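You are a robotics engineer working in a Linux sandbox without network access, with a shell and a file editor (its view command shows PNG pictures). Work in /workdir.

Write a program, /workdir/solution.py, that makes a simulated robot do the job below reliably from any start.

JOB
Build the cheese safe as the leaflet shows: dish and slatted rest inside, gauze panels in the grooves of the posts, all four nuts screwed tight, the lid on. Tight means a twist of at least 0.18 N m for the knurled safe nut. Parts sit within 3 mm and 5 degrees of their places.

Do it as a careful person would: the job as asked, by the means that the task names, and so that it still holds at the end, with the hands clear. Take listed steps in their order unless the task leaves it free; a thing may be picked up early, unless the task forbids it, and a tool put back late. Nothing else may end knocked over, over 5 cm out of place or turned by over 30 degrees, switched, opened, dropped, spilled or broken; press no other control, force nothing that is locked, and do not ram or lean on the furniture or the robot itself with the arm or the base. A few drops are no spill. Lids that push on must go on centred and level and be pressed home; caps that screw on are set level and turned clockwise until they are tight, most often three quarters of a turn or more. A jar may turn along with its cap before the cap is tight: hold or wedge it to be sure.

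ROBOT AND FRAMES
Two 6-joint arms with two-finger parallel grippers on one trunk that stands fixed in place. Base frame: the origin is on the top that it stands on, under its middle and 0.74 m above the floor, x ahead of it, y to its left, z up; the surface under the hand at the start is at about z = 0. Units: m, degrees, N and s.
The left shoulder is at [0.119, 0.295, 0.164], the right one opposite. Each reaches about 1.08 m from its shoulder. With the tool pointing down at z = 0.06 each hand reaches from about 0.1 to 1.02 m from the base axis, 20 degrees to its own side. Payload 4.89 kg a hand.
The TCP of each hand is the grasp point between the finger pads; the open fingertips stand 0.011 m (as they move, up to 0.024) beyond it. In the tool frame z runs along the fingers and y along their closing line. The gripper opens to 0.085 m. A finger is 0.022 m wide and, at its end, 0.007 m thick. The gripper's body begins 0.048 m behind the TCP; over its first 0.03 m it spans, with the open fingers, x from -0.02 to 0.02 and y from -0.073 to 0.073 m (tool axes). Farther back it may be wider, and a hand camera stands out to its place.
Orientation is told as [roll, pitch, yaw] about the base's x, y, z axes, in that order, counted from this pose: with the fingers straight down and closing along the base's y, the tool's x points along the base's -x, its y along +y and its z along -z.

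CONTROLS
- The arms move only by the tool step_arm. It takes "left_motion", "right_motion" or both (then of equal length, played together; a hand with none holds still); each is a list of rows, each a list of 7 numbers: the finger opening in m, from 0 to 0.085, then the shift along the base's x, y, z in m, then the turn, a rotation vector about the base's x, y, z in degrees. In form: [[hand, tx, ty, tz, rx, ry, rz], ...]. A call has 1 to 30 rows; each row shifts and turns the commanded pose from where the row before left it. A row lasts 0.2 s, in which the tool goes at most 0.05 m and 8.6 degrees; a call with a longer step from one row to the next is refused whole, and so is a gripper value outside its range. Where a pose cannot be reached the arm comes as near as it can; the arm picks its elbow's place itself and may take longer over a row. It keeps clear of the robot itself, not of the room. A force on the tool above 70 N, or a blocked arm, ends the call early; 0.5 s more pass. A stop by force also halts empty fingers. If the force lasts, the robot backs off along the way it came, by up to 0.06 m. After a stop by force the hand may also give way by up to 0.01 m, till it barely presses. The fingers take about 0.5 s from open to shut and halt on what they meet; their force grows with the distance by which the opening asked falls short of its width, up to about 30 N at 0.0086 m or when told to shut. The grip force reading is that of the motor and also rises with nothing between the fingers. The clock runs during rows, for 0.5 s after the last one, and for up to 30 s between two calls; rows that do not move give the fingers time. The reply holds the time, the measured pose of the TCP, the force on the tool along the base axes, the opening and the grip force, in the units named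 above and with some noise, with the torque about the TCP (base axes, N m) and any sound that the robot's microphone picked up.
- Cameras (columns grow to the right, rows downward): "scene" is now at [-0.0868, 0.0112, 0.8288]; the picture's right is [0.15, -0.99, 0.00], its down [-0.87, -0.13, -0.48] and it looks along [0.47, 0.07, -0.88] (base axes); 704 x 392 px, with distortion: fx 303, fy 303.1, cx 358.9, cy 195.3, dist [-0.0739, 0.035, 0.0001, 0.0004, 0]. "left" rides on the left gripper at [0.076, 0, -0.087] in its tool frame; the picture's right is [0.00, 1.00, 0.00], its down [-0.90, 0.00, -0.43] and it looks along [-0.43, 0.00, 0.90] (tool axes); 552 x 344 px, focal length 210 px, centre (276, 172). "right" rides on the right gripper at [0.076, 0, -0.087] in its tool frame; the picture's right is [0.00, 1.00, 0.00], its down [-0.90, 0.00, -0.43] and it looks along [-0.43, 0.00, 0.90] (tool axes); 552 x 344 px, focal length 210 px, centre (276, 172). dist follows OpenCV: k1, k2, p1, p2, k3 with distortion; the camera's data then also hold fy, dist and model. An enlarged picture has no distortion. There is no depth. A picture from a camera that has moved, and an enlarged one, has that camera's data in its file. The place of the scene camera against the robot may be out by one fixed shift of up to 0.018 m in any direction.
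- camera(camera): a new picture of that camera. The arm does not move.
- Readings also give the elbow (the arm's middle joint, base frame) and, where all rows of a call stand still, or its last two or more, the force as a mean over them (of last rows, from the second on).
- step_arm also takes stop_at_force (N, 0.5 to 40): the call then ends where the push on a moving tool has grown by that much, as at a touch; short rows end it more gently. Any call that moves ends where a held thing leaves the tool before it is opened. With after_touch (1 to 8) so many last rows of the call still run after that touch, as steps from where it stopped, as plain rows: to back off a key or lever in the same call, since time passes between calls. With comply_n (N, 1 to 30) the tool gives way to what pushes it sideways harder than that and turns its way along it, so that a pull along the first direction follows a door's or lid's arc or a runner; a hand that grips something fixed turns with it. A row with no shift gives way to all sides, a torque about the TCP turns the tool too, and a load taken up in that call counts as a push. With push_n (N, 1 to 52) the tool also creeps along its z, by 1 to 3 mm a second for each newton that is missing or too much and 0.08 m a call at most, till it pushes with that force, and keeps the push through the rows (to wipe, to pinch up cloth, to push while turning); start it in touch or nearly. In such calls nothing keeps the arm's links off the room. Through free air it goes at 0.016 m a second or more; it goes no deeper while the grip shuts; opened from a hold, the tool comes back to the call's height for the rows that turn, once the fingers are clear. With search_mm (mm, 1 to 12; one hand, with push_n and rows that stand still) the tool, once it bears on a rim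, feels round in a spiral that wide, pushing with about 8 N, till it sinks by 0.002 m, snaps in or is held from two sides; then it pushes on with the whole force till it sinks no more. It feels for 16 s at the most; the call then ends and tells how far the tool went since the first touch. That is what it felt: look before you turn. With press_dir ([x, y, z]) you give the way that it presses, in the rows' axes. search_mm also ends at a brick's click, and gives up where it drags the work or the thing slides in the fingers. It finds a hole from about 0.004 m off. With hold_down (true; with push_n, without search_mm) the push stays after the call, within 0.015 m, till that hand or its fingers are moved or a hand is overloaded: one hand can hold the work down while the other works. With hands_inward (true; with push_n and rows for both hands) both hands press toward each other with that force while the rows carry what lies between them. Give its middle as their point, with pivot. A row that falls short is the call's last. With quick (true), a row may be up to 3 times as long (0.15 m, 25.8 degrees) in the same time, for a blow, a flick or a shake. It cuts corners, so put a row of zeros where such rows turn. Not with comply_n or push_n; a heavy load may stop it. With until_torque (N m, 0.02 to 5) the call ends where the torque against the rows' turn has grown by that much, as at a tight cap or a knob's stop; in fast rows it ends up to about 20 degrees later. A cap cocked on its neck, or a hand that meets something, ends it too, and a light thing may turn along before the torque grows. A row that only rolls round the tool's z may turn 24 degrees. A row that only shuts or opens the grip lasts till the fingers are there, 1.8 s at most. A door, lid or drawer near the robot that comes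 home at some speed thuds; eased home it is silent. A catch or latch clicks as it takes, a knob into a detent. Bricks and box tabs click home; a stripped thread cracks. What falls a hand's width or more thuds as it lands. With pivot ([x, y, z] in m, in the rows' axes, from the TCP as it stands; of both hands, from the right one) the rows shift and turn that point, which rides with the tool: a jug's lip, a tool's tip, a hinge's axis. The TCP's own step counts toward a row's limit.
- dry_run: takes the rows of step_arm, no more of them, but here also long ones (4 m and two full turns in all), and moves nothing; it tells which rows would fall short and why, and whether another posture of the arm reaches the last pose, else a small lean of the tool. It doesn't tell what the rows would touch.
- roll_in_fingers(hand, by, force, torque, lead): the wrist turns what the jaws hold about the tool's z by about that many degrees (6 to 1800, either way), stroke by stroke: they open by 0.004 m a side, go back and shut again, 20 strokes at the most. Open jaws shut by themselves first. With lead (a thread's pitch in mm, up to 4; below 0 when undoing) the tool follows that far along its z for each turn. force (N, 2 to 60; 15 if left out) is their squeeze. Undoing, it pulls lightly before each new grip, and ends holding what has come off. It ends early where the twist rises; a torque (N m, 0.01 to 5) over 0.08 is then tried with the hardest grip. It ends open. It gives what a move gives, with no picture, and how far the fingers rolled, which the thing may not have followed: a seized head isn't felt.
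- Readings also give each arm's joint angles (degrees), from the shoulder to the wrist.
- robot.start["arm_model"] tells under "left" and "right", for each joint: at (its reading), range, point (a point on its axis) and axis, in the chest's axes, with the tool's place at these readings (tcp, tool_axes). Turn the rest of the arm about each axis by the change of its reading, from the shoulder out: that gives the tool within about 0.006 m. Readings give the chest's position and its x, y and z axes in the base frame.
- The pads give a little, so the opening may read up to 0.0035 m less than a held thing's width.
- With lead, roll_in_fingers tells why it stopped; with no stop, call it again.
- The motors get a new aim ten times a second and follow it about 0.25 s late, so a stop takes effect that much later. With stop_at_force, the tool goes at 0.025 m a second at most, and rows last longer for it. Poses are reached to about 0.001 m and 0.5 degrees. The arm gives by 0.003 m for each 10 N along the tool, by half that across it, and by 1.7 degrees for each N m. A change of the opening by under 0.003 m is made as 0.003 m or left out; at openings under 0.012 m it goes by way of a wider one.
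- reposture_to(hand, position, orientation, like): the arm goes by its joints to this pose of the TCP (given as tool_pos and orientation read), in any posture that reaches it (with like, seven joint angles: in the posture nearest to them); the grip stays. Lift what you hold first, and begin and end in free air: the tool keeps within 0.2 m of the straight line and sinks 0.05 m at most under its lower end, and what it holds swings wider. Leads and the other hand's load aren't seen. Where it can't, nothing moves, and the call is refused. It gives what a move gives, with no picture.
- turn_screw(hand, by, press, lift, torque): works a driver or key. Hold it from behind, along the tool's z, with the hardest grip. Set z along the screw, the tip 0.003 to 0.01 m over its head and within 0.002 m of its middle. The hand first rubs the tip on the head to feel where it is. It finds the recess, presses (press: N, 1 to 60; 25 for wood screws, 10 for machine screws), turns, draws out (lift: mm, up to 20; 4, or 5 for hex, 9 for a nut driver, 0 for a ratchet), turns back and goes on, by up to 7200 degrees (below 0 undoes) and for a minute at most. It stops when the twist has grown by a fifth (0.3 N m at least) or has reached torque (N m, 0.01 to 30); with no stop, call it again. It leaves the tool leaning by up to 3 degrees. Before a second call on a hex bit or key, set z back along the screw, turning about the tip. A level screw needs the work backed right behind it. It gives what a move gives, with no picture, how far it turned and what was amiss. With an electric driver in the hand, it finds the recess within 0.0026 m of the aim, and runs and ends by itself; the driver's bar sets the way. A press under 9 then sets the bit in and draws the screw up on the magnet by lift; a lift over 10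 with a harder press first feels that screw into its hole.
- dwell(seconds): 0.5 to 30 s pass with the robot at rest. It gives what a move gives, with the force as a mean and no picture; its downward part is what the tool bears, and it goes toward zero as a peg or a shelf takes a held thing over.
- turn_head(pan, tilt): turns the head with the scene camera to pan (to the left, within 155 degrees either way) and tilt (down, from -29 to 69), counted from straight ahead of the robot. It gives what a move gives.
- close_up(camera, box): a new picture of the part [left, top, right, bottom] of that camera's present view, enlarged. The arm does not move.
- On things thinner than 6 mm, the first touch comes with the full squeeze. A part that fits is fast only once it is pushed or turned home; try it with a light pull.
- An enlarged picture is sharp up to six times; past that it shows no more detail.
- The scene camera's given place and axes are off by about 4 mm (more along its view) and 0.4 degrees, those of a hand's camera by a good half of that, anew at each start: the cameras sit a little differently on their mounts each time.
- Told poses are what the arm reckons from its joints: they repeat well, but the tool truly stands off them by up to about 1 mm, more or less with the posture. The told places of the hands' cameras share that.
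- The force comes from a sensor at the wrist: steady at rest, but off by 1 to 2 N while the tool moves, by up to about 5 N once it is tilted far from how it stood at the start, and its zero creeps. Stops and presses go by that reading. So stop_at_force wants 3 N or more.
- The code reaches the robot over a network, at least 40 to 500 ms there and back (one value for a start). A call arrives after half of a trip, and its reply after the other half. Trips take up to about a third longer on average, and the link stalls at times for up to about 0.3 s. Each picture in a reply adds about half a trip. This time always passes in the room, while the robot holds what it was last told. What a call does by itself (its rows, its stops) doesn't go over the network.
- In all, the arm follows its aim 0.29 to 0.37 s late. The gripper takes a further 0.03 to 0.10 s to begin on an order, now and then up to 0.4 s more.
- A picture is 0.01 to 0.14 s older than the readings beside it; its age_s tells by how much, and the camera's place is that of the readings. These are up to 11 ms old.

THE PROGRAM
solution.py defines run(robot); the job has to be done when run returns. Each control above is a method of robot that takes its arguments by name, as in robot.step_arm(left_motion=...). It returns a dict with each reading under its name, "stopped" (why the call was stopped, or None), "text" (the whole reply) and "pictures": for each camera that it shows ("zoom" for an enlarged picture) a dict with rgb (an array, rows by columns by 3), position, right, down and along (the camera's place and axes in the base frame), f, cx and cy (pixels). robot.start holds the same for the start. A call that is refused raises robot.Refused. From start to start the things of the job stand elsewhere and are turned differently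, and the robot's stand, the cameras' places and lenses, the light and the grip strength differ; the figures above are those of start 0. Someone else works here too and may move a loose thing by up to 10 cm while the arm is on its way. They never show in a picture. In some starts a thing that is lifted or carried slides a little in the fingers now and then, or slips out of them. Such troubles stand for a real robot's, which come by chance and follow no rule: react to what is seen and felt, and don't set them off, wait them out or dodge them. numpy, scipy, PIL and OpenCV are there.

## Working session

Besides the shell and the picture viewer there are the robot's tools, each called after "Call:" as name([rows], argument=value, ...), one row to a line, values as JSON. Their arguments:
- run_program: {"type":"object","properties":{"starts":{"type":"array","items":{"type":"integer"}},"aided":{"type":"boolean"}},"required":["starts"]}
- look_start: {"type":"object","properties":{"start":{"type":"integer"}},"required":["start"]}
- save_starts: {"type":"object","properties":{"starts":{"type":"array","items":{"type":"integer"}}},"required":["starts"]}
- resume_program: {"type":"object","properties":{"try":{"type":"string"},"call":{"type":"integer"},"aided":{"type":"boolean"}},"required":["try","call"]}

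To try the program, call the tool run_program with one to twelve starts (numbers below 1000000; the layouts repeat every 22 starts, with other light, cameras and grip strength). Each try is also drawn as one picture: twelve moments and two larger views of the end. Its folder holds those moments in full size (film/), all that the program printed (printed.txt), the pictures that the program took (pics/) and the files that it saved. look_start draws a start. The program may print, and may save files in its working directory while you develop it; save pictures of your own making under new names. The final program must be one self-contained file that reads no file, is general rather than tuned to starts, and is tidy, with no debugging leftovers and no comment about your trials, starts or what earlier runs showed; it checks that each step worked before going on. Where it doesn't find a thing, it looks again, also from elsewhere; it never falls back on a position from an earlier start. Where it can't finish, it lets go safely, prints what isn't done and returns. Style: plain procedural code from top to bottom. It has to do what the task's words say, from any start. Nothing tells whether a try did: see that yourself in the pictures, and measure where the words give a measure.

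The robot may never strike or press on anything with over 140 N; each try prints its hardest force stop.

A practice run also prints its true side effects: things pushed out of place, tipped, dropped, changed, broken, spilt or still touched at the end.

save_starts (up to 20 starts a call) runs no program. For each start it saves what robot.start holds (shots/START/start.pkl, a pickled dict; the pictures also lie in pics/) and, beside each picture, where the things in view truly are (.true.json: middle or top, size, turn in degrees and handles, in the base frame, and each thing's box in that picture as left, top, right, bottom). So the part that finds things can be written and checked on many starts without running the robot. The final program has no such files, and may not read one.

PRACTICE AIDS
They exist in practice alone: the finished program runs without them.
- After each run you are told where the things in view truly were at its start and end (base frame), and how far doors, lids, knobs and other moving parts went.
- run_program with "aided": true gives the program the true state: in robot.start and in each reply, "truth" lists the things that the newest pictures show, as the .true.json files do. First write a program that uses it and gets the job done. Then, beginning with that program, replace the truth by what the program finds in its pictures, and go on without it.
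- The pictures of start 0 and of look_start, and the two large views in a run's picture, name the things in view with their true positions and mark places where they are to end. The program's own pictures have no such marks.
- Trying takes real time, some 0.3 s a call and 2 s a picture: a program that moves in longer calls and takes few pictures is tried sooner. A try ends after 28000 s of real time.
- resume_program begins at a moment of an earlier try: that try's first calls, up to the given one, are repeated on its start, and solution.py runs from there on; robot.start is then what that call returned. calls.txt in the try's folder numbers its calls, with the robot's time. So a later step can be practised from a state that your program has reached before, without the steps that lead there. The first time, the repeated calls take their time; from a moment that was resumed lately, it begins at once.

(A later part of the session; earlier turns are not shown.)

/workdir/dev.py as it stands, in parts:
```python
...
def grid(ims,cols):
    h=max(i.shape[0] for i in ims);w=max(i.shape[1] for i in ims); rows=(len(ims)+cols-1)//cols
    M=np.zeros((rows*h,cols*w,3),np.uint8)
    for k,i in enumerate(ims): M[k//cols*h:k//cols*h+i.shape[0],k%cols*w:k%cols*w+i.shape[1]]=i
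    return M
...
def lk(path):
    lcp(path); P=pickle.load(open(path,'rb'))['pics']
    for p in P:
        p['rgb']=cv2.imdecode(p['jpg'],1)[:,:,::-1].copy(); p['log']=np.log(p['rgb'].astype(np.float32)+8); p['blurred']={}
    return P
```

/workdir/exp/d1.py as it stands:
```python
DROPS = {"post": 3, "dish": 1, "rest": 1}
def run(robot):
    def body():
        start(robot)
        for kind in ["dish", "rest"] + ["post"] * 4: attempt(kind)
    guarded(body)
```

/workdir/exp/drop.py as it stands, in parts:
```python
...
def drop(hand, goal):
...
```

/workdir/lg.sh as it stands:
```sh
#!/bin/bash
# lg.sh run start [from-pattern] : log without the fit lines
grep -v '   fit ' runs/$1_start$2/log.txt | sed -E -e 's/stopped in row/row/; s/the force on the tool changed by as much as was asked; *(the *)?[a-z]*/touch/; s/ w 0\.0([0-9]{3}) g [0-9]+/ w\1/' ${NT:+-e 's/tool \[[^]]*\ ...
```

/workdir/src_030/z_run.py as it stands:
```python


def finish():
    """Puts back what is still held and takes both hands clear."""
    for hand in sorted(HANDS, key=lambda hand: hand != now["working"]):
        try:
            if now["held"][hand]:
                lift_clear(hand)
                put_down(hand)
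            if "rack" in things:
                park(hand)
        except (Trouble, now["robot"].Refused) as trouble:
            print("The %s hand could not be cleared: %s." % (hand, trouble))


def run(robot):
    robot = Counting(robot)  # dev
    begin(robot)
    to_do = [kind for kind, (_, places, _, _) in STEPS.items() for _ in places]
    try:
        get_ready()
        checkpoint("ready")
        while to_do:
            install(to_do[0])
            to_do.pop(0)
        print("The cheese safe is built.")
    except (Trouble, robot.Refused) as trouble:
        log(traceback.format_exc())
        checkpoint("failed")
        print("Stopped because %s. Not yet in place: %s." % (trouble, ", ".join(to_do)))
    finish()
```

```bash
cd /workdir
tail -22 runs/034_start232/log.txt | cut -c1-200; NT=1 W=150 ./lg.sh 034 224 '1063.6 DROPPED' | head -70
```

```text
    try: f()
         ~^^
  File "solution.py", line 2049, in body
    for kind in ["dish", "rest"] + ["post"] * 4: attempt(kind)
                                                 ~~~~~~~^^^^^^
  File "solution.py", line 2034, in attempt
    try: install(kind)
         ~~~~~~~^^^^^^
  File "solution.py", line 1928, in install
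    place = set_in(name)
  File "solution.py", line 1883, in set_in
    line_up(hand, place, entries[0] + 0.014)
    ~~~~~~~^^^^^^^^^^^^^^^^^^^^^^^^^^^^^^^^^
  File "solution.py", line 2023, in line_up
    drop(hand, aim(hand, place, height + 0.012))
    ~~~~^^^^^^^^^^^^^^^^^^^^^^^^^^^^^^^^^^^^^^^^
  File "solution.py", line 2008, in drop
    way = way[:max(2, int(len(way) * rng.uniform(0.15, 0.9)))]
                          ~~~^^^^^
TypeError: object of type 'NoneType' has no len()

 638.2 CHECKPOINT failed call 378 wall 2659 cpu 148
1063.6 DROPPED post 7 [333.1 502.9 131.6 | -0.7 -0.4 90.2]
1063.6 TROUBLE dropped
1063.6 CHECKPOINT trouble post 7 call 567 wall 4710 cpu 242
1080.8 spots []
1080.8 kept k_030_post7.pkl
1080.8 option [355.7 529.3 115.6 | 179.7 -30.8 -179.6] 0.71 gap -9.0
1080.8 option [355.8 529.3 115.3 | -149.3 -0.2 90.1] 0.63 gap -9.1
1080.8 option [355.7 529.2 115.7 | -179.8 30.6 0.3] 0.63 gap -9.0
1080.8 option [355.7 529.2 115.8 | 149.3 0.3 -89.7] 0.69 gap -8.9
1080.8 inspected post 7 2 [296.4 529.4 15.9 | 30.8 -0.2 90.3] 0.43 hunt [0.47 0.29 0.27]
1080.8 option [254.6 358.9 108.4 | -171.8 13.3 0.5] 0.16 gap -3.8
1080.8 option [254.4 358.7 107.2 | 166.4 10.8 -91.8] 0.19 gap -4.1
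1080.8 option [254.5 359.1 108.4 | 171.6 -13.3 -179.4] 0.13 gap -3.8
1080.8 option [254.1 358.4 106.3 | -166.5 -11.0 88.0] 0.21 gap -5.0
1080.8 inspected post 7 2 [227.8 380.7 -3.6 | -11.1 -13.3 -179.3] 0.18 hunt [0.47 0.29 0.27]
1080.8 option [249.7 322.8 49.7 | -119.1 23.9 0.9] 0.26 gap -8.5
1080.8 option [243.0 323.3 58.3 | 157.2 53.5 -108.1] 0.12 gap -10.7
1080.8 option [250.1 323.3 51.0 | 119.8 -23.8 -179.4] 0.16 gap -8.2
1080.8 option [242.4 323.2 55.8 | -155.4 -55.0 69.7] 0.11 gap -10.4
1080.8 inspected post 7 2 [225.3 423.8 -1.9 | -42.3 53.0 -125.1] 0.16 hunt [0.47 0.29 0.27]
1091.3 kept k_031_post7.pkl
1091.3 option [296.2 529.4 16.8 | 30.8 -0.1 90.3] 0.67 gap -8.9
1091.3 option [296.3 529.4 16.8 | 30.8 -0.2 90.4] 0.67 gap -8.9
1091.3 option [296.3 529.4 16.8 | -0.3 -30.7 -179.4] 0.60 gap -8.8
1091.3 option [296.3 529.3 16.7 | -30.7 0.1 -89.7] 0.49 gap -8.9
1091.3 option [296.3 529.3 16.6 | -0.1 30.7 0.0] 0.58 gap -8.9
1091.3 inspected post 7 2 [296.2 529.4 16.8 | 30.8 -0.1 90.3] 0.41 hunt [0.52 0.31 0.17]
1101.8 spots []
1101.8 kept k_032_post7.pkl
1101.8 option [355.8 529.7 116.3 | 149.1 0.2 -89.8] 0.70 gap -9.0
1101.8 option [355.8 529.8 116.2 | 179.9 -30.9 -179.8] 0.69 gap -9.1
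1101.8 option [355.7 529.8 115.8 | -149.2 0.0 90.0] 0.61 gap -8.9
1101.8 option [355.6 529.7 116.0 | -179.8 30.7 0.3] 0.62 gap -8.9
1101.8 inspected post 7 2 [296.2 529.8 16.7 | -0.3 -30.9 -179.6] 0.42 hunt [0.43 0.28 0.24]
1101.8 option [269.1 388.4 98.4 | -179.4 23.5 2.0] 0.26 gap -8.9
1101.8 option [267.6 378.6 94.6 | 156.1 13.9 -94.1] 0.16 gap -9.7
1101.8 option [267.8 378.5 95.0 | 164.2 -23.3 -178.8] 0.16 gap -8.9
1101.8 option [267.7 378.2 95.0 | -155.9 -14.7 84.6] 0.19 gap -8.8
1101.8 inspected post 7 2 [222.9 388.1 -7.9 | -23.5 0.6 -88.3] 0.15 hunt [0.43 0.28 0.24]
1101.8 option [223.9 449.6 -4.5 | 77.1 22.0 0.8] 0.10 gap -14.0
1101.8 option [224.6 446.9 -2.5 | 63.4 -65.5 29.6] 0.12 gap -12.3
1101.8 option [224.5 446.9 -2.7 | -78.7 -21.9 -179.2] 0.12 gap -12.5
1101.8 option [224.0 449.4 -4.1 | -62.7 65.1 -149.5] 0.11 gap -13.8
1101.8 inspected post 7 2 [224.5 446.9 -2.7 | -78.7 -21.9 -179.2] 0.07 hunt [0.43 0.28 0.24]
1112.1 kept k_033_post7.pkl
1112.1 option [296.2 529.2 16.0 | -0.3 -30.8 -179.2] 0.63 gap -8.8
1112.1 option [296.2 529.2 16.0 | 30.8 -0.2 90.5] 0.67 gap -8.8
1112.1 option [296.1 529.2 16.0 | -0.3 -30.8 -179.2] 0.63 gap -8.8
1112.1 option [296.2 529.1 15.7 | -30.7 0.1 -89.6] 0.52 gap -8.7
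1112.1 option [296.2 529.1 15.7 | -0.0 30.8 0.2] 0.57 gap -8.8
1112.1 inspected post 7 2 [296.2 529.2 16.0 | 30.8 -0.2 90.5] 0.41 hunt [0.52 0.29 0.28]
1122.4 spots []
1122.4 kept k_034_post7.pkl
1122.4 option [457.4 293.1 27.1 | -96.4 10.8 90.3] 0.18 gap 1.0
1122.4 option [457.5 293.3 28.1 | 122.3 77.4 -56.7] 0.11 gap 1.1
1122.4 option [457.6 293.5 28.6 | 97.3 -11.1 -89.8] 0.09 gap 0.8
1122.4 option [457.6 293.3 27.9 | -120.8 -77.0 121.7] 0.15 gap 1.0
1122.4 inspected post 7 2 [342.1 290.1 14.4 | -59.7 77.5 -58.9] 0.18 hunt [0.37 0.29 0.28]
1122.4 option [386.3 187.2 31.0 | -102.6 28.0 -6.6] 0.14 gap -6.1
1122.4 option [385.0 187.5 32.0 | 117.2 64.9 -155.5] 0.11 gap -5.1
1122.4 option [388.0 186.9 28.6 | 103.0 -36.4 173.5] 0.11 gap -8.2
1122.4 option [388.0 186.8 28.5 | -107.1 -52.1 14.9] 0.12 gap -8.3
1122.4 inspected post 7 2 [387.5 301.0 8.6 | -67.7 59.5 -161.1] 0.11 hunt [0.37 0.29 0.28]
1122.4 option [439.3 305.0 87.2 | -134.4 10.8 90.7] 0.12 gap 1.0
1122.4 option [442.3 293.5 85.8 | 175.3 48.0 -3.5] 0.09 gap 2.1
1122.4 option [438.5 305.0 87.5 | 135.1 -10.9 -89.5] 0.09 gap 0.7
1122.4 option [438.6 305.0 87.6 | -164.7 -44.0 169.8] 0.13 gap 0.8
1122.4 inspected post 7 2 [356.7 288.7 7.1 | 45.0 10.9 90.5] 0.13 hunt [0.37 0.29 0.28]
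1133.7 spots []
1133.7 kept k_035_post7.pkl
```

```bash
cd /workdir; grep -E 'kept|LOCATED|STUCK|CHECKPOINT stuck' runs/034_start232/log.txt | sed -n '1,22p' | cut -c1-90;  grep -E 'kept|LOCATED post [57]|CHECKPOINT stuck' runs/034_start224/log.txt | awk '$1>550 && $1<650 || $1>1060 && $1<1130' | cut -c1-90
```

```text
 123.6 kept k_001_dish.pkl
 155.9 kept k_002_dish.pkl
 167.7 kept k_003_dish.pkl
 167.7 LOCATED dish [0.611 0.366 0.017] tilt 20 TRUE [([0.612, 0.365, 0.016], 97.0, 20)]
 236.8 kept k_004_rest.pkl
 246.3 kept k_005_rest.pkl
 246.3 LOCATED rest [0.558 0.48  0.029] tilt 0 TRUE [([0.558, 0.48, 0.03], -90.0, 0)]
 315.2 kept k_006_post4.pkl
 326.6 kept k_007_post4.pkl
 326.6 LOCATED post 4 [0.179 0.33  0.024] tilt 78 TRUE [([0.179, 0.33, 0.024], 98.0, 102)]
 353.0 kept k_008_post4.pkl
 364.5 kept k_009_post4.pkl
 364.5 LOCATED post 4 [0.179 0.33  0.025] tilt 77 TRUE [([0.179, 0.33, 0.024], 98.0, 102)]
 381.4 STUCK post 4 [123.1 321.2 11.8 | -13.0 76.5 -4.9]
 381.4 CHECKPOINT stuck post 4 call 221 wall 1391 cpu 82
 412.9 kept k_010_post5.pkl
 425.9 kept k_011_post5.pkl
 425.9 LOCATED post 5 [0.226 0.402 0.066] tilt 0 TRUE [([0.226, 0.402, 0.066], 90.0, 0)]
 460.6 kept k_012_post5.pkl
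 474.2 kept k_013_post5.pkl
 474.2 LOCATED post 5 [0.225 0.401 0.067] tilt 0 TRUE [([0.225, 0.402, 0.066], 91.0, 0)]
 508.4 kept k_014_post5.pkl
 569.0 kept k_014_post5.pkl
 581.0 kept k_015_post5.pkl
 581.0 LOCATED post 5 [0.305 0.444 0.031] tilt 89 TRUE [([0.304, 0.444, 0.031], 1.0, 89)]
 609.2 kept k_016_post5.pkl
 625.3 kept k_017_post5.pkl
 625.3 LOCATED post 5 [0.305 0.444 0.031] tilt 89 TRUE [([0.304, 0.444, 0.031], 1.0, 89)]
 644.3 CHECKPOINT stuck post 5 call 347 wall 2566 cpu 138
1080.8 kept k_030_post7.pkl
1091.3 kept k_031_post7.pkl
1101.8 kept k_032_post7.pkl
1112.1 kept k_033_post7.pkl
1122.4 kept k_034_post7.pkl
```

```bash
cd /workdir; cat > t23.py <<'E'
from dev import *
import core as c, sys, itertools, collections
ims=[]
for f in sys.argv[1:]:
    P=lk(f)
    for p in P: ims.append(cv2.resize(p['rgb'][:,:,::-1],None,fx=1.4,fy=1.4,interpolation=cv2.INTER_CUBIC))
cv2.imwrite('v/a.png',grid(ims,2))
E
python3 t23.py runs/034_start232/k_007_post4.pkl runs/034_start224/k_015_post5.pkl runs/034_start224/k_031_post7.pkl
```

```text
(no output)
```

View /workdir/v/a.png

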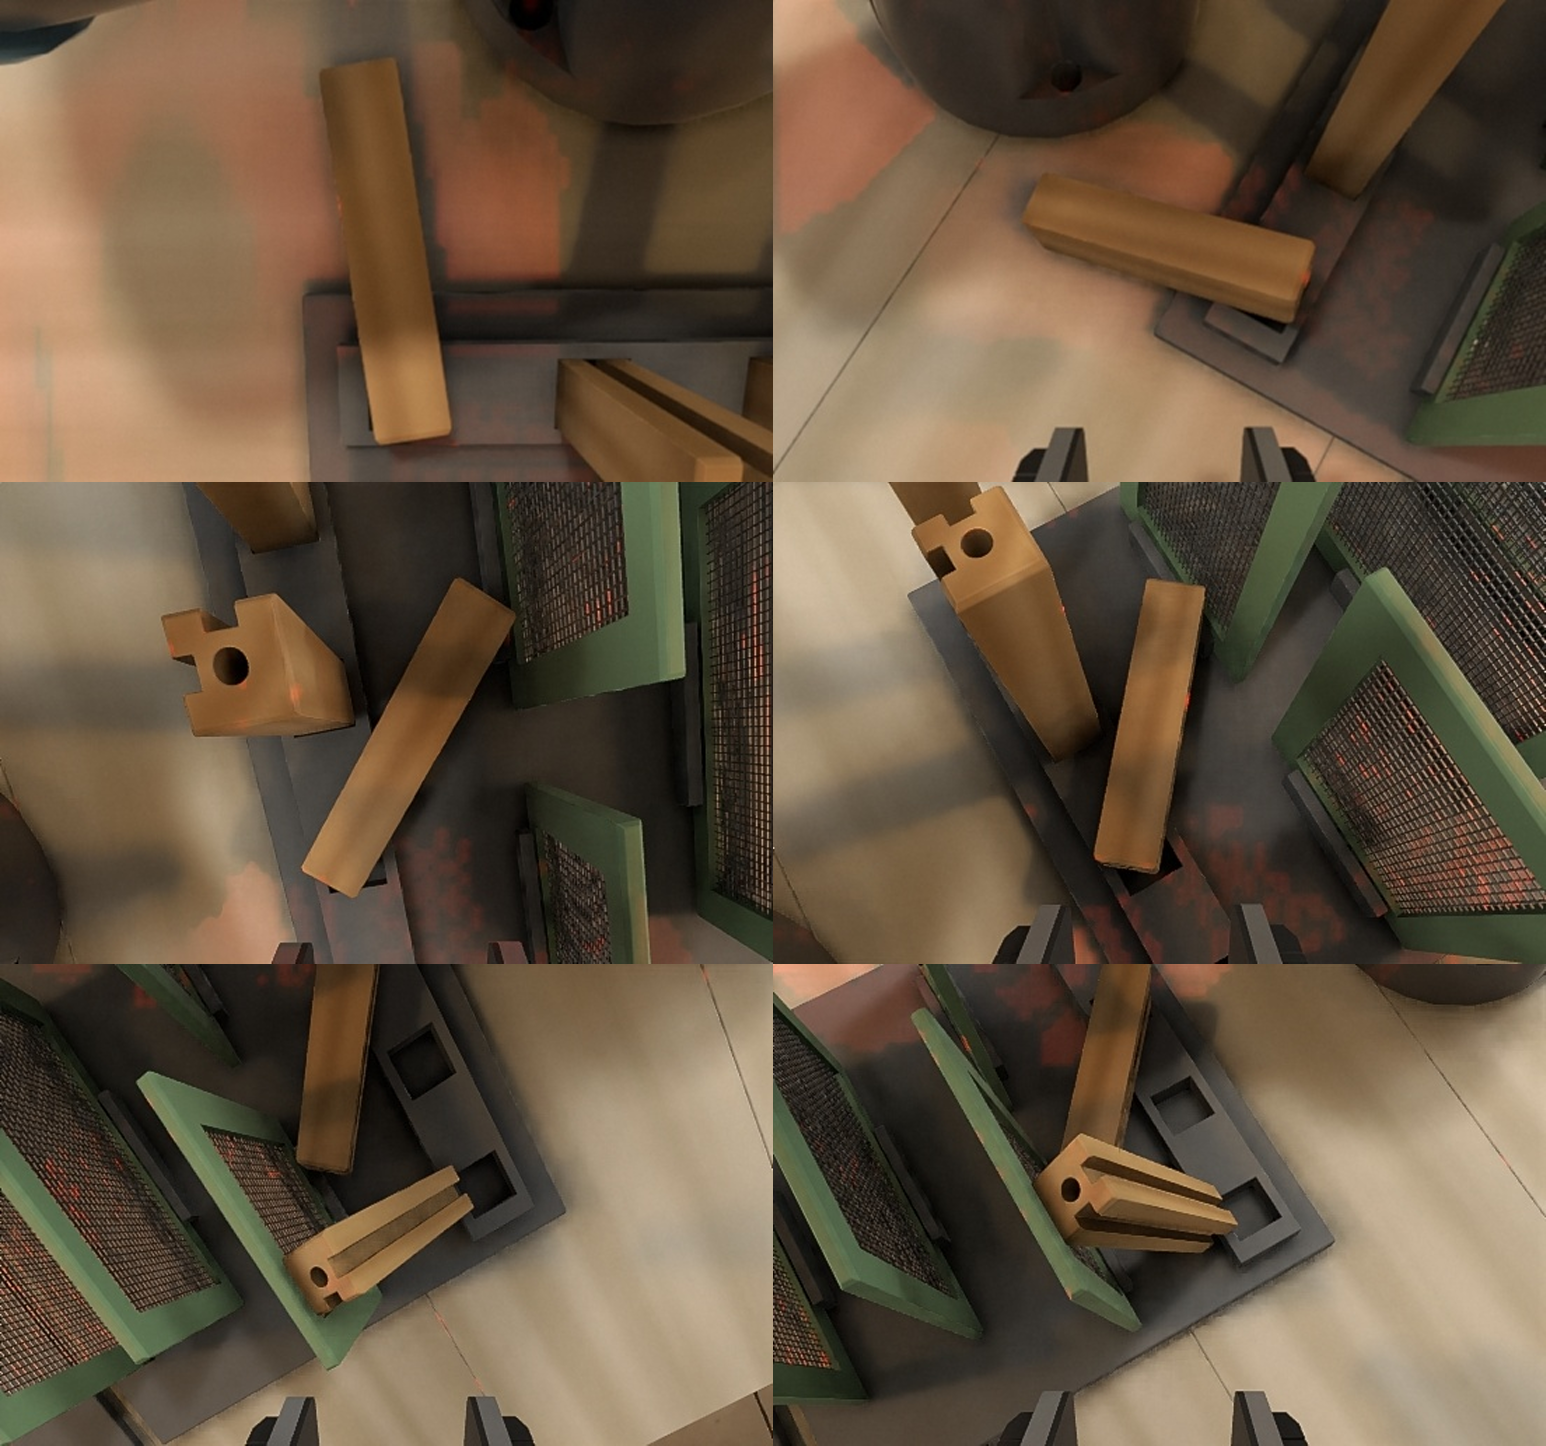

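```bash
cd /workdir && ls && wc -l src/*.py && cat build.sh
```

```text
__pycache__
build.sh
core.py
core0.py
dev.py
ed.py
exp
lg.sh
lib0.py
mont.py
nuts_tab.py
pics
reach_nuts.py
runs
shots
solution.py
src
src_018
src_022
src_026
src_030
start0
t1.py
t10.py
t11.py
t12.py
t13.py
t14.py
t15.py
t16.py
t17.py
t18.py
t19.py
t2.py
t20.py
t21.py
t22.py
t23.py
t3.py
t4.py
t5.py
t6.py
t7.py
t8.py
t9.py
t_col.py
tab.py
v
why.py
  100 src/a_head.py
  175 src/b_shapes.py
  353 src/c_arm.py
  455 src/d_see.py
  271 src/e_find.py
  369 src/f_hand.py
  223 src/g_steps.py
   31 src/z_run.py
 1977 total
#!/bin/bash
# usage: build.sh [experiment file]; with CP=path/to/cp.pkl the state is embedded as BLOB. Without arguments: final file.
cat src/[a-y]_*.py > core0.py
cat core0.py exp/devlog.py | sed 's/^LOG = open("log.txt", "w")/import sys; LOG = sys.stdout/' > core.py
if [ -n "$1" ]; then
  cat core0.py exp/devlog.py "$@" > solution.py
  if [ -n "$CP" ]; then python3 -c "
import sys,base64,zlib
print('BLOB = %r' % base64.b64encode(zlib.compress(open('$CP','rb').read())))" >> solution.py; fi
else cat core0.py src/z_run.py | grep -v -E '^\s*(log|checkpoint)\(|# dev$' > solution.py; fi
python3 -m py_compile solution.py
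```

```bash
cd /workdir && cat src/a_head.py src/b_shapes.py
```

```text
"""Builds the cheese safe: dish, rest, posts, panels, top frame, nuts and lid, in the leaflet's order.

Every part is found and measured with the hand cameras by fitting its known edges to the pictures.
Poses are 4 x 4 matrices in the base frame; lengths are in metres and angles in degrees.
"""
import heapq
import itertools

import cv2
import numpy as np
from scipy.spatial.transform import Rotation

HANDS = ("left", "right")
OTHER = {"left": "right", "right": "left"}
SIDE = {"left": 1.0, "right": -1.0}
X, Y, Z = np.eye(3)
DOWN = np.diag([-1.0, 1.0, -1.0])
OPEN = 0.085

# The state of the job: the robot, its last readings, and the things as they were last seen.
now = {}
things = {}


class Trouble(Exception):
    """A step could not be done."""


class Stuck(Trouble):
    """No hand can take a part as it lies."""


# ---------------------------------------------------------------- poses

def unit(v):
    v = np.asarray(v, float)
    return v / np.maximum(np.linalg.norm(v, axis=-1, keepdims=True), 1e-12)


def turn(vector):
    return Rotation.from_rotvec(np.asarray(vector, float), degrees=True).as_matrix()


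def turn_vector(R):
    return Rotation.from_matrix(R).as_rotvec(degrees=True)


def pose(position=(0, 0, 0), R=None, yaw=0.0):
    T = np.eye(4)
    T[:3, :3] = turn(yaw * Z) if R is None else R
    T[:3, 3] = position
    return T


def inverse(T):
    return pose(-T[:3, :3].T @ T[:3, 3], T[:3, :3].T)


def apply(T, points):
    return np.asarray(points, float) @ T[:3, :3].T + T[:3, 3]


def shifted(T, by):
    return pose(T[:3, 3] + by, T[:3, :3])


def raised(T, by):
    return shifted(T, by * Z)


def wrap(angle, period=360.0):
    return (angle + period / 2) % period - period / 2


def yaw_of(T):
    return np.degrees(np.arctan2(T[1, 0], T[0, 0]))


def tilt_of(T):
    return np.degrees(np.arccos(np.clip(T[2, 2], -1, 1)))


def swing(a, b):
    """The shortest turn that takes the direction a to b."""
    axis = np.cross(a, b)
    if np.linalg.norm(axis) < 1e-9:
        axis = np.cross(a, Y if abs(a[1]) < 0.9 else X)
    return turn(unit(axis) * np.degrees(np.arctan2(np.linalg.norm(np.cross(a, b)), np.dot(a, b))))


def pointing(yaw, lean=0.0):
    """Tool axes for fingers down; a positive lean moves the wrist away from the camera's side."""
    return turn(yaw * Z) @ turn(lean * Y) @ DOWN


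def apart(A, B):
    """The distance and the angle between two poses."""
    return np.linalg.norm(A[:3, 3] - B[:3, 3]), np.linalg.norm(turn_vector(A[:3, :3] @ B[:3, :3].T))


# ---------------------------------------------------------------- the parts of the kit
# A part's origin is the middle of its underside. Its solids are boxes and upright cylinders; its
# edges are what the cameras fit: straight lines, level rings, and the outlines of round barrels.

BASE_TOP, SEAT, ROD_TOP = 0.020, 0.015, 0.159
CORNERS = [(0.095, 0.062), (-0.095, 0.062), (-0.095, -0.062), (0.095, -0.062)]
POST_H, PANEL_H, FRAME_H, NUT_H, DISH_H, REST_H = 0.116, 0.109, 0.012, 0.017, 0.019, 0.044
LID_PLUG, TRAY_TOP = 0.009, 0.008
PITCH, NUT_REST, STROKE, TWISTS = 0.001, 0.0053, 310.0, (0.28, 0.28, 0.25, 0.22, 0.21)
PANELS, ROUND = ("long", "short"), ("dish", "nut")


def box(x, y, hx, hy, z0, z1):
    return [x, y, (z0 + z1) / 2, hx, hy, (z1 - z0) / 2, 0]


def cylinder(x, y, radius, z0, z1):
    return [x, y, (z0 + z1) / 2, radius, radius, (z1 - z0) / 2, 1]


def outline(points):
    return [(points[i - 1], points[i]) for i in range(len(points))]


def rectangle(x, y, hx, hy, z):
    return outline([(x + a * hx, y + b * hy, z) for a, b in ((1, 1), (-1, 1), (-1, -1), (1, -1))])


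def box_edges(x, y, hx, hy, z0, z1):
    uprights = [((x + a * hx, y + b * hy, z0), (x + a * hx, y + b * hy, z1)) for a in (-1, 1) for b in (-1, 1)]
    return rectangle(x, y, hx, hy, z0) + rectangle(x, y, hx, hy, z1) + uprights


def skin(solids, count=160):
    """Points scattered over the faces of these solids."""
    chance = np.random.default_rng(0)
    solids = np.array(solids, float)
    areas = solids[:, [4, 3, 3]] * solids[:, [5, 5, 4]] * (1, 1, 3)
    which, axis = np.divmod(chance.choice(areas.size, count, p=areas.ravel() / areas.sum()), 3)
    local = chance.uniform(-0.8, 0.8, (count, 3))
    local[np.arange(count), axis] = chance.choice((-1, 1), count)
    is_round = solids[which, 6] > 0
    local[is_round, :2] = unit(local[is_round, :2]) * np.where(axis[is_round] == 2, 0.65, 1.0)[:, None]
    return solids[which, :3] + local * solids[which, 3:6]


def shape(solids, lines=(), rings=(), barrels=(), spacing=0.003, colour=None, painted=None):
    points, tangents = [np.zeros((0, 3))], [np.zeros((0, 3))]
    for a, b in lines:
        a, b = np.array(a), np.array(b)
        length = np.linalg.norm(b - a)
        count = int(np.clip(length / spacing, 3, 24))
        margin = min(0.0015 / length, 0.3)
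        points.append(a + np.linspace(margin, 1 - margin, count)[:, None] * (b - a))
        tangents.append(np.tile(unit(b - a), (count, 1)))
    for x, y, radius, z in rings:
        a = np.linspace(0, 2 * np.pi, int(np.clip(2 * np.pi * radius / spacing, 16, 48)), endpoint=False)
        points.append(np.c_[x + radius * np.cos(a), y + radius * np.sin(a), 0 * a + z])
        tangents.append(np.c_[-np.sin(a), np.cos(a), 0 * a])
    return {"solids": np.array(solids, float), "points": np.vstack(points), "tangents": np.vstack(tangents),
            "barrels": list(barrels), "colour": colour, "faces": skin(painted or solids)}


def merged(parts):
    """One shape of several parts that stand square to each other; the first of them gives its colour."""
    solids, points, tangents, barrels, faces = [], [], [], [], []
    for kind, T in parts:
        model = SHAPES[kind]
        sizes = model["solids"][:, [4, 3, 5, 6] if abs(T[0, 1]) > 0.7 else [3, 4, 5, 6]]
        solids.append(np.c_[apply(T, model["solids"][:, :3]), sizes])
        points.append(apply(T, model["points"]))
        tangents.append(model["tangents"] @ T[:3, :3].T)
        barrels += [(x + T[0, 3], y + T[1, 3], r, z0 + T[2, 3], z1 + T[2, 3]) for x, y, r, z0, z1 in model["barrels"]]
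        if model["colour"] == SHAPES[parts[0][0]]["colour"]:
            faces.append(apply(T, model["faces"]))
    return {"solids": np.vstack(solids), "points": np.vstack(points), "tangents": np.vstack(tangents),
            "barrels": barrels, "colour": SHAPES[parts[0][0]]["colour"], "faces": np.vstack(faces)}


def base_shape():
    lines = rectangle(0, 0, 0.1148, 0.0818, BASE_TOP - 0.0003)
    for x, y in CORNERS:
        lines += rectangle(x, y, 0.0126, 0.0126, BASE_TOP)
    for x in (-0.068, 0.068):
        lines += rectangle(x, 0, 0.0055, 0.0446, BASE_TOP)
    rods = [cylinder(x, y, 0.003, SEAT, ROD_TOP) for x, y in CORNERS]
    plate = [box(0, 0, 0.115, 0.082, 0, BASE_TOP)]
    return shape(plate + rods, lines, [(0, 0, 0.0216, BASE_TOP)], [(x, y, 0.003, 0.10, 0.153) for x, y in CORNERS],
                 spacing=0.004, colour="wood", painted=plate)


def dish_shape():
    rim = [cylinder(0.0196 * np.cos(a), 0.0196 * np.sin(a), 0.0008, DISH_H - 0.0005, DISH_H) for a in np.arange(24) * np.pi / 12]
    return shape([cylinder(0, 0, 0.021, 0, DISH_H)], rings=[(0, 0, 0.0208, DISH_H - 0.0003), (0, 0, 0.0177, DISH_H), (0, 0, 0.0205, 0.001)],
                 barrels=[(0, 0, 0.021, 0.003, 0.016)], spacing=0.002, colour="white", painted=rim)


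def rest_shape():
    solids, lines = [], []
    for y in (0, -0.036, 0.036):
        solids.append(box(0, y, 0.078, 0.009, 0.036, REST_H))
        lines += box_edges(0, y, 0.0778, 0.0089, 0.0362, REST_H - 0.0002)
    for x in (-0.068, 0.068):
        solids.append(box(x, 0, 0.005, 0.044, 0, 0.036))
        lines += box_edges(x, 0, 0.0049, 0.0438, 0.0002, 0.0358)
    return shape(solids, lines, spacing=0.004, colour="wood")


def post_shape():
    """The grooves face along +x and +y."""
    w, g, d = 0.0118, 0.0035, 0.007
    plan = [(-w, -w), (w, -w), (w, -g), (d, -g), (d, g), (w, g), (w, w), (g, w), (g, d), (-g, d), (-g, w), (-w, w)]
    lines = outline([(x, y, POST_H - 0.0003) for x, y in plan])
    lines += [(a, b) for a, b in outline([(x, y, 0.0003) for x, y in plan]) if w in np.abs(np.add(a, b) / 2)]
    lines += [((x, y, 0.002), (x, y, POST_H - 0.002)) for x, y in plan if w in (abs(x), abs(y))]
    return shape([box(0, 0, 0.012, 0.012, 0, POST_H)], lines, [(0, 0, 0.0036, POST_H)], spacing=0.0015, colour="wood")


def panel_shape(length):
    h, stile, rail = length / 2, 0.016, 0.014
    lines = box_edges(0, 0, h - 0.0002, 0.003, 0.0002, PANEL_H - 0.0002)
    for y in (-0.003, 0.003):
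        lines += outline([(h - stile, y, rail), (stile - h, y, rail), (stile - h, y, PANEL_H - rail), (h - stile, y, PANEL_H - rail)])
    bars = [box(s * (h - stile / 2), 0, stile / 2, 0.003, 0, PANEL_H) for s in (-1, 1)]
    bars += [box(0, 0, h, 0.003, z, z + rail) for z in (0, PANEL_H - rail)]
    return shape([box(0, 0, h, 0.003, 0, PANEL_H)], lines, colour="green", painted=bars)


def frame_shape():
    solids = [box(0, y, 0.113, 0.0175, 0, FRAME_H) for y in (-0.0625, 0.0625)]
    solids += [box(x, 0, 0.019, 0.045, 0, FRAME_H) for x in (-0.094, 0.094)]
    lines = box_edges(0, 0, 0.1128, 0.0798, 0.0002, FRAME_H - 0.0002) + box_edges(0, 0, 0.075, 0.045, 0, FRAME_H)
    return shape(solids, lines, [(x, y, 0.0036, FRAME_H) for x, y in CORNERS], spacing=0.004, colour="wood")


def nut_shape():
    rings = [(0.0124, NUT_H), (0.0131, 0.0159), (0.0131, 0.0055), (0.0085, 0), (0.0043, NUT_H), (0.0043, 0)]
    nut = shape([cylinder(0, 0, 0.0133, 0.005, NUT_H), cylinder(0, 0, 0.0085, 0, 0.005)], rings=[(0, 0, *ring) for ring in rings],
                barrels=[(0, 0, 0.0134, 0.0065, 0.015), (0, 0, 0.0085, 0.0008, 0.0035)], spacing=0.0015, colour="brass")
    nut["knurls"] = [(0.0134 * np.cos(a), 0.0134 * np.sin(a), z) for a in np.arange(16) * np.pi / 8 for z in (0.009, 0.013)]
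    return nut


def lid_shape():
    plate, plug = box(0, 0, 0.081, 0.051, LID_PLUG, 0.014), box(0, 0, 0.074, 0.044, 0, LID_PLUG)
    knob = [cylinder(0, 0, 0.013, 0.028, 0.044), cylinder(0, 0, 0.008, 0.014, 0.028)]
    return shape([plate, plug] + knob, box_edges(0, 0, 0.0808, 0.0508, LID_PLUG + 0.0002, 0.0138), [(0, 0, 0.011, 0.014)],
                 [(0, 0, 0.013, 0.030, 0.040)], spacing=0.004, colour="green", painted=[plate])


SHAPES = {
    "base": base_shape(), "dish": dish_shape(), "rest": rest_shape(), "post": post_shape(), "long": panel_shape(0.175),
    "short": panel_shape(0.109), "frame": frame_shape(), "nut": nut_shape(), "lid": lid_shape(),
    "tray": shape([box(0, 0, 0.14, 0.135, 0, TRAY_TOP)]),
    "leaflet": shape([box(0.025 * k, 0, 0.0125, 0.22, 0, 0.036 * (k + 1)) for k in range(8)]),
    "beyond": shape([box(x + 0.25, y - 0.6, 0.25, 0.6, -0.1, 0.155) for x, y in ((0, 0.25), (0.015, 0.32), (0.04, 0.41), (0.075, 0.6))]),
    "table": shape([box(0.35, 0, 0.6, 1.0, -0.1, 0)]),
    "mast": shape([cylinder(0, 0, 0.075, 0, 0.9)]),
}

# The parts that are the same when they are turned over, and that turn.
OVERTURNS = {"post": pose(POST_H * Z, turn(180 * unit(X + Y))), "long": pose(PANEL_H * Z, turn(180 * X)),
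             "short": pose(PANEL_H * Z, turn(180 * X)), "frame": pose(FRAME_H * Z, turn(180 * X))}
NUT_TURNED_OVER = pose((NUT_H + 0.005) * Z, turn(180 * X))

# How the panels and posts stand in their rack.
RACK = [("long", pose((x, 0, TRAY_TOP), yaw=90)) for x in (0.045, 0.11)]
RACK += [("short", pose((-0.025, y, TRAY_TOP), yaw=90)) for y in (-0.069, 0.069)]
RACK += [("post", pose((-0.105, y, TRAY_TOP), yaw=90)) for y in (-0.099, -0.033, 0.033, 0.099)]
SHAPES["rack"] = merged(RACK)


def note(name, kind, T):
    things[name] = {"kind": kind, "pose": T}
```

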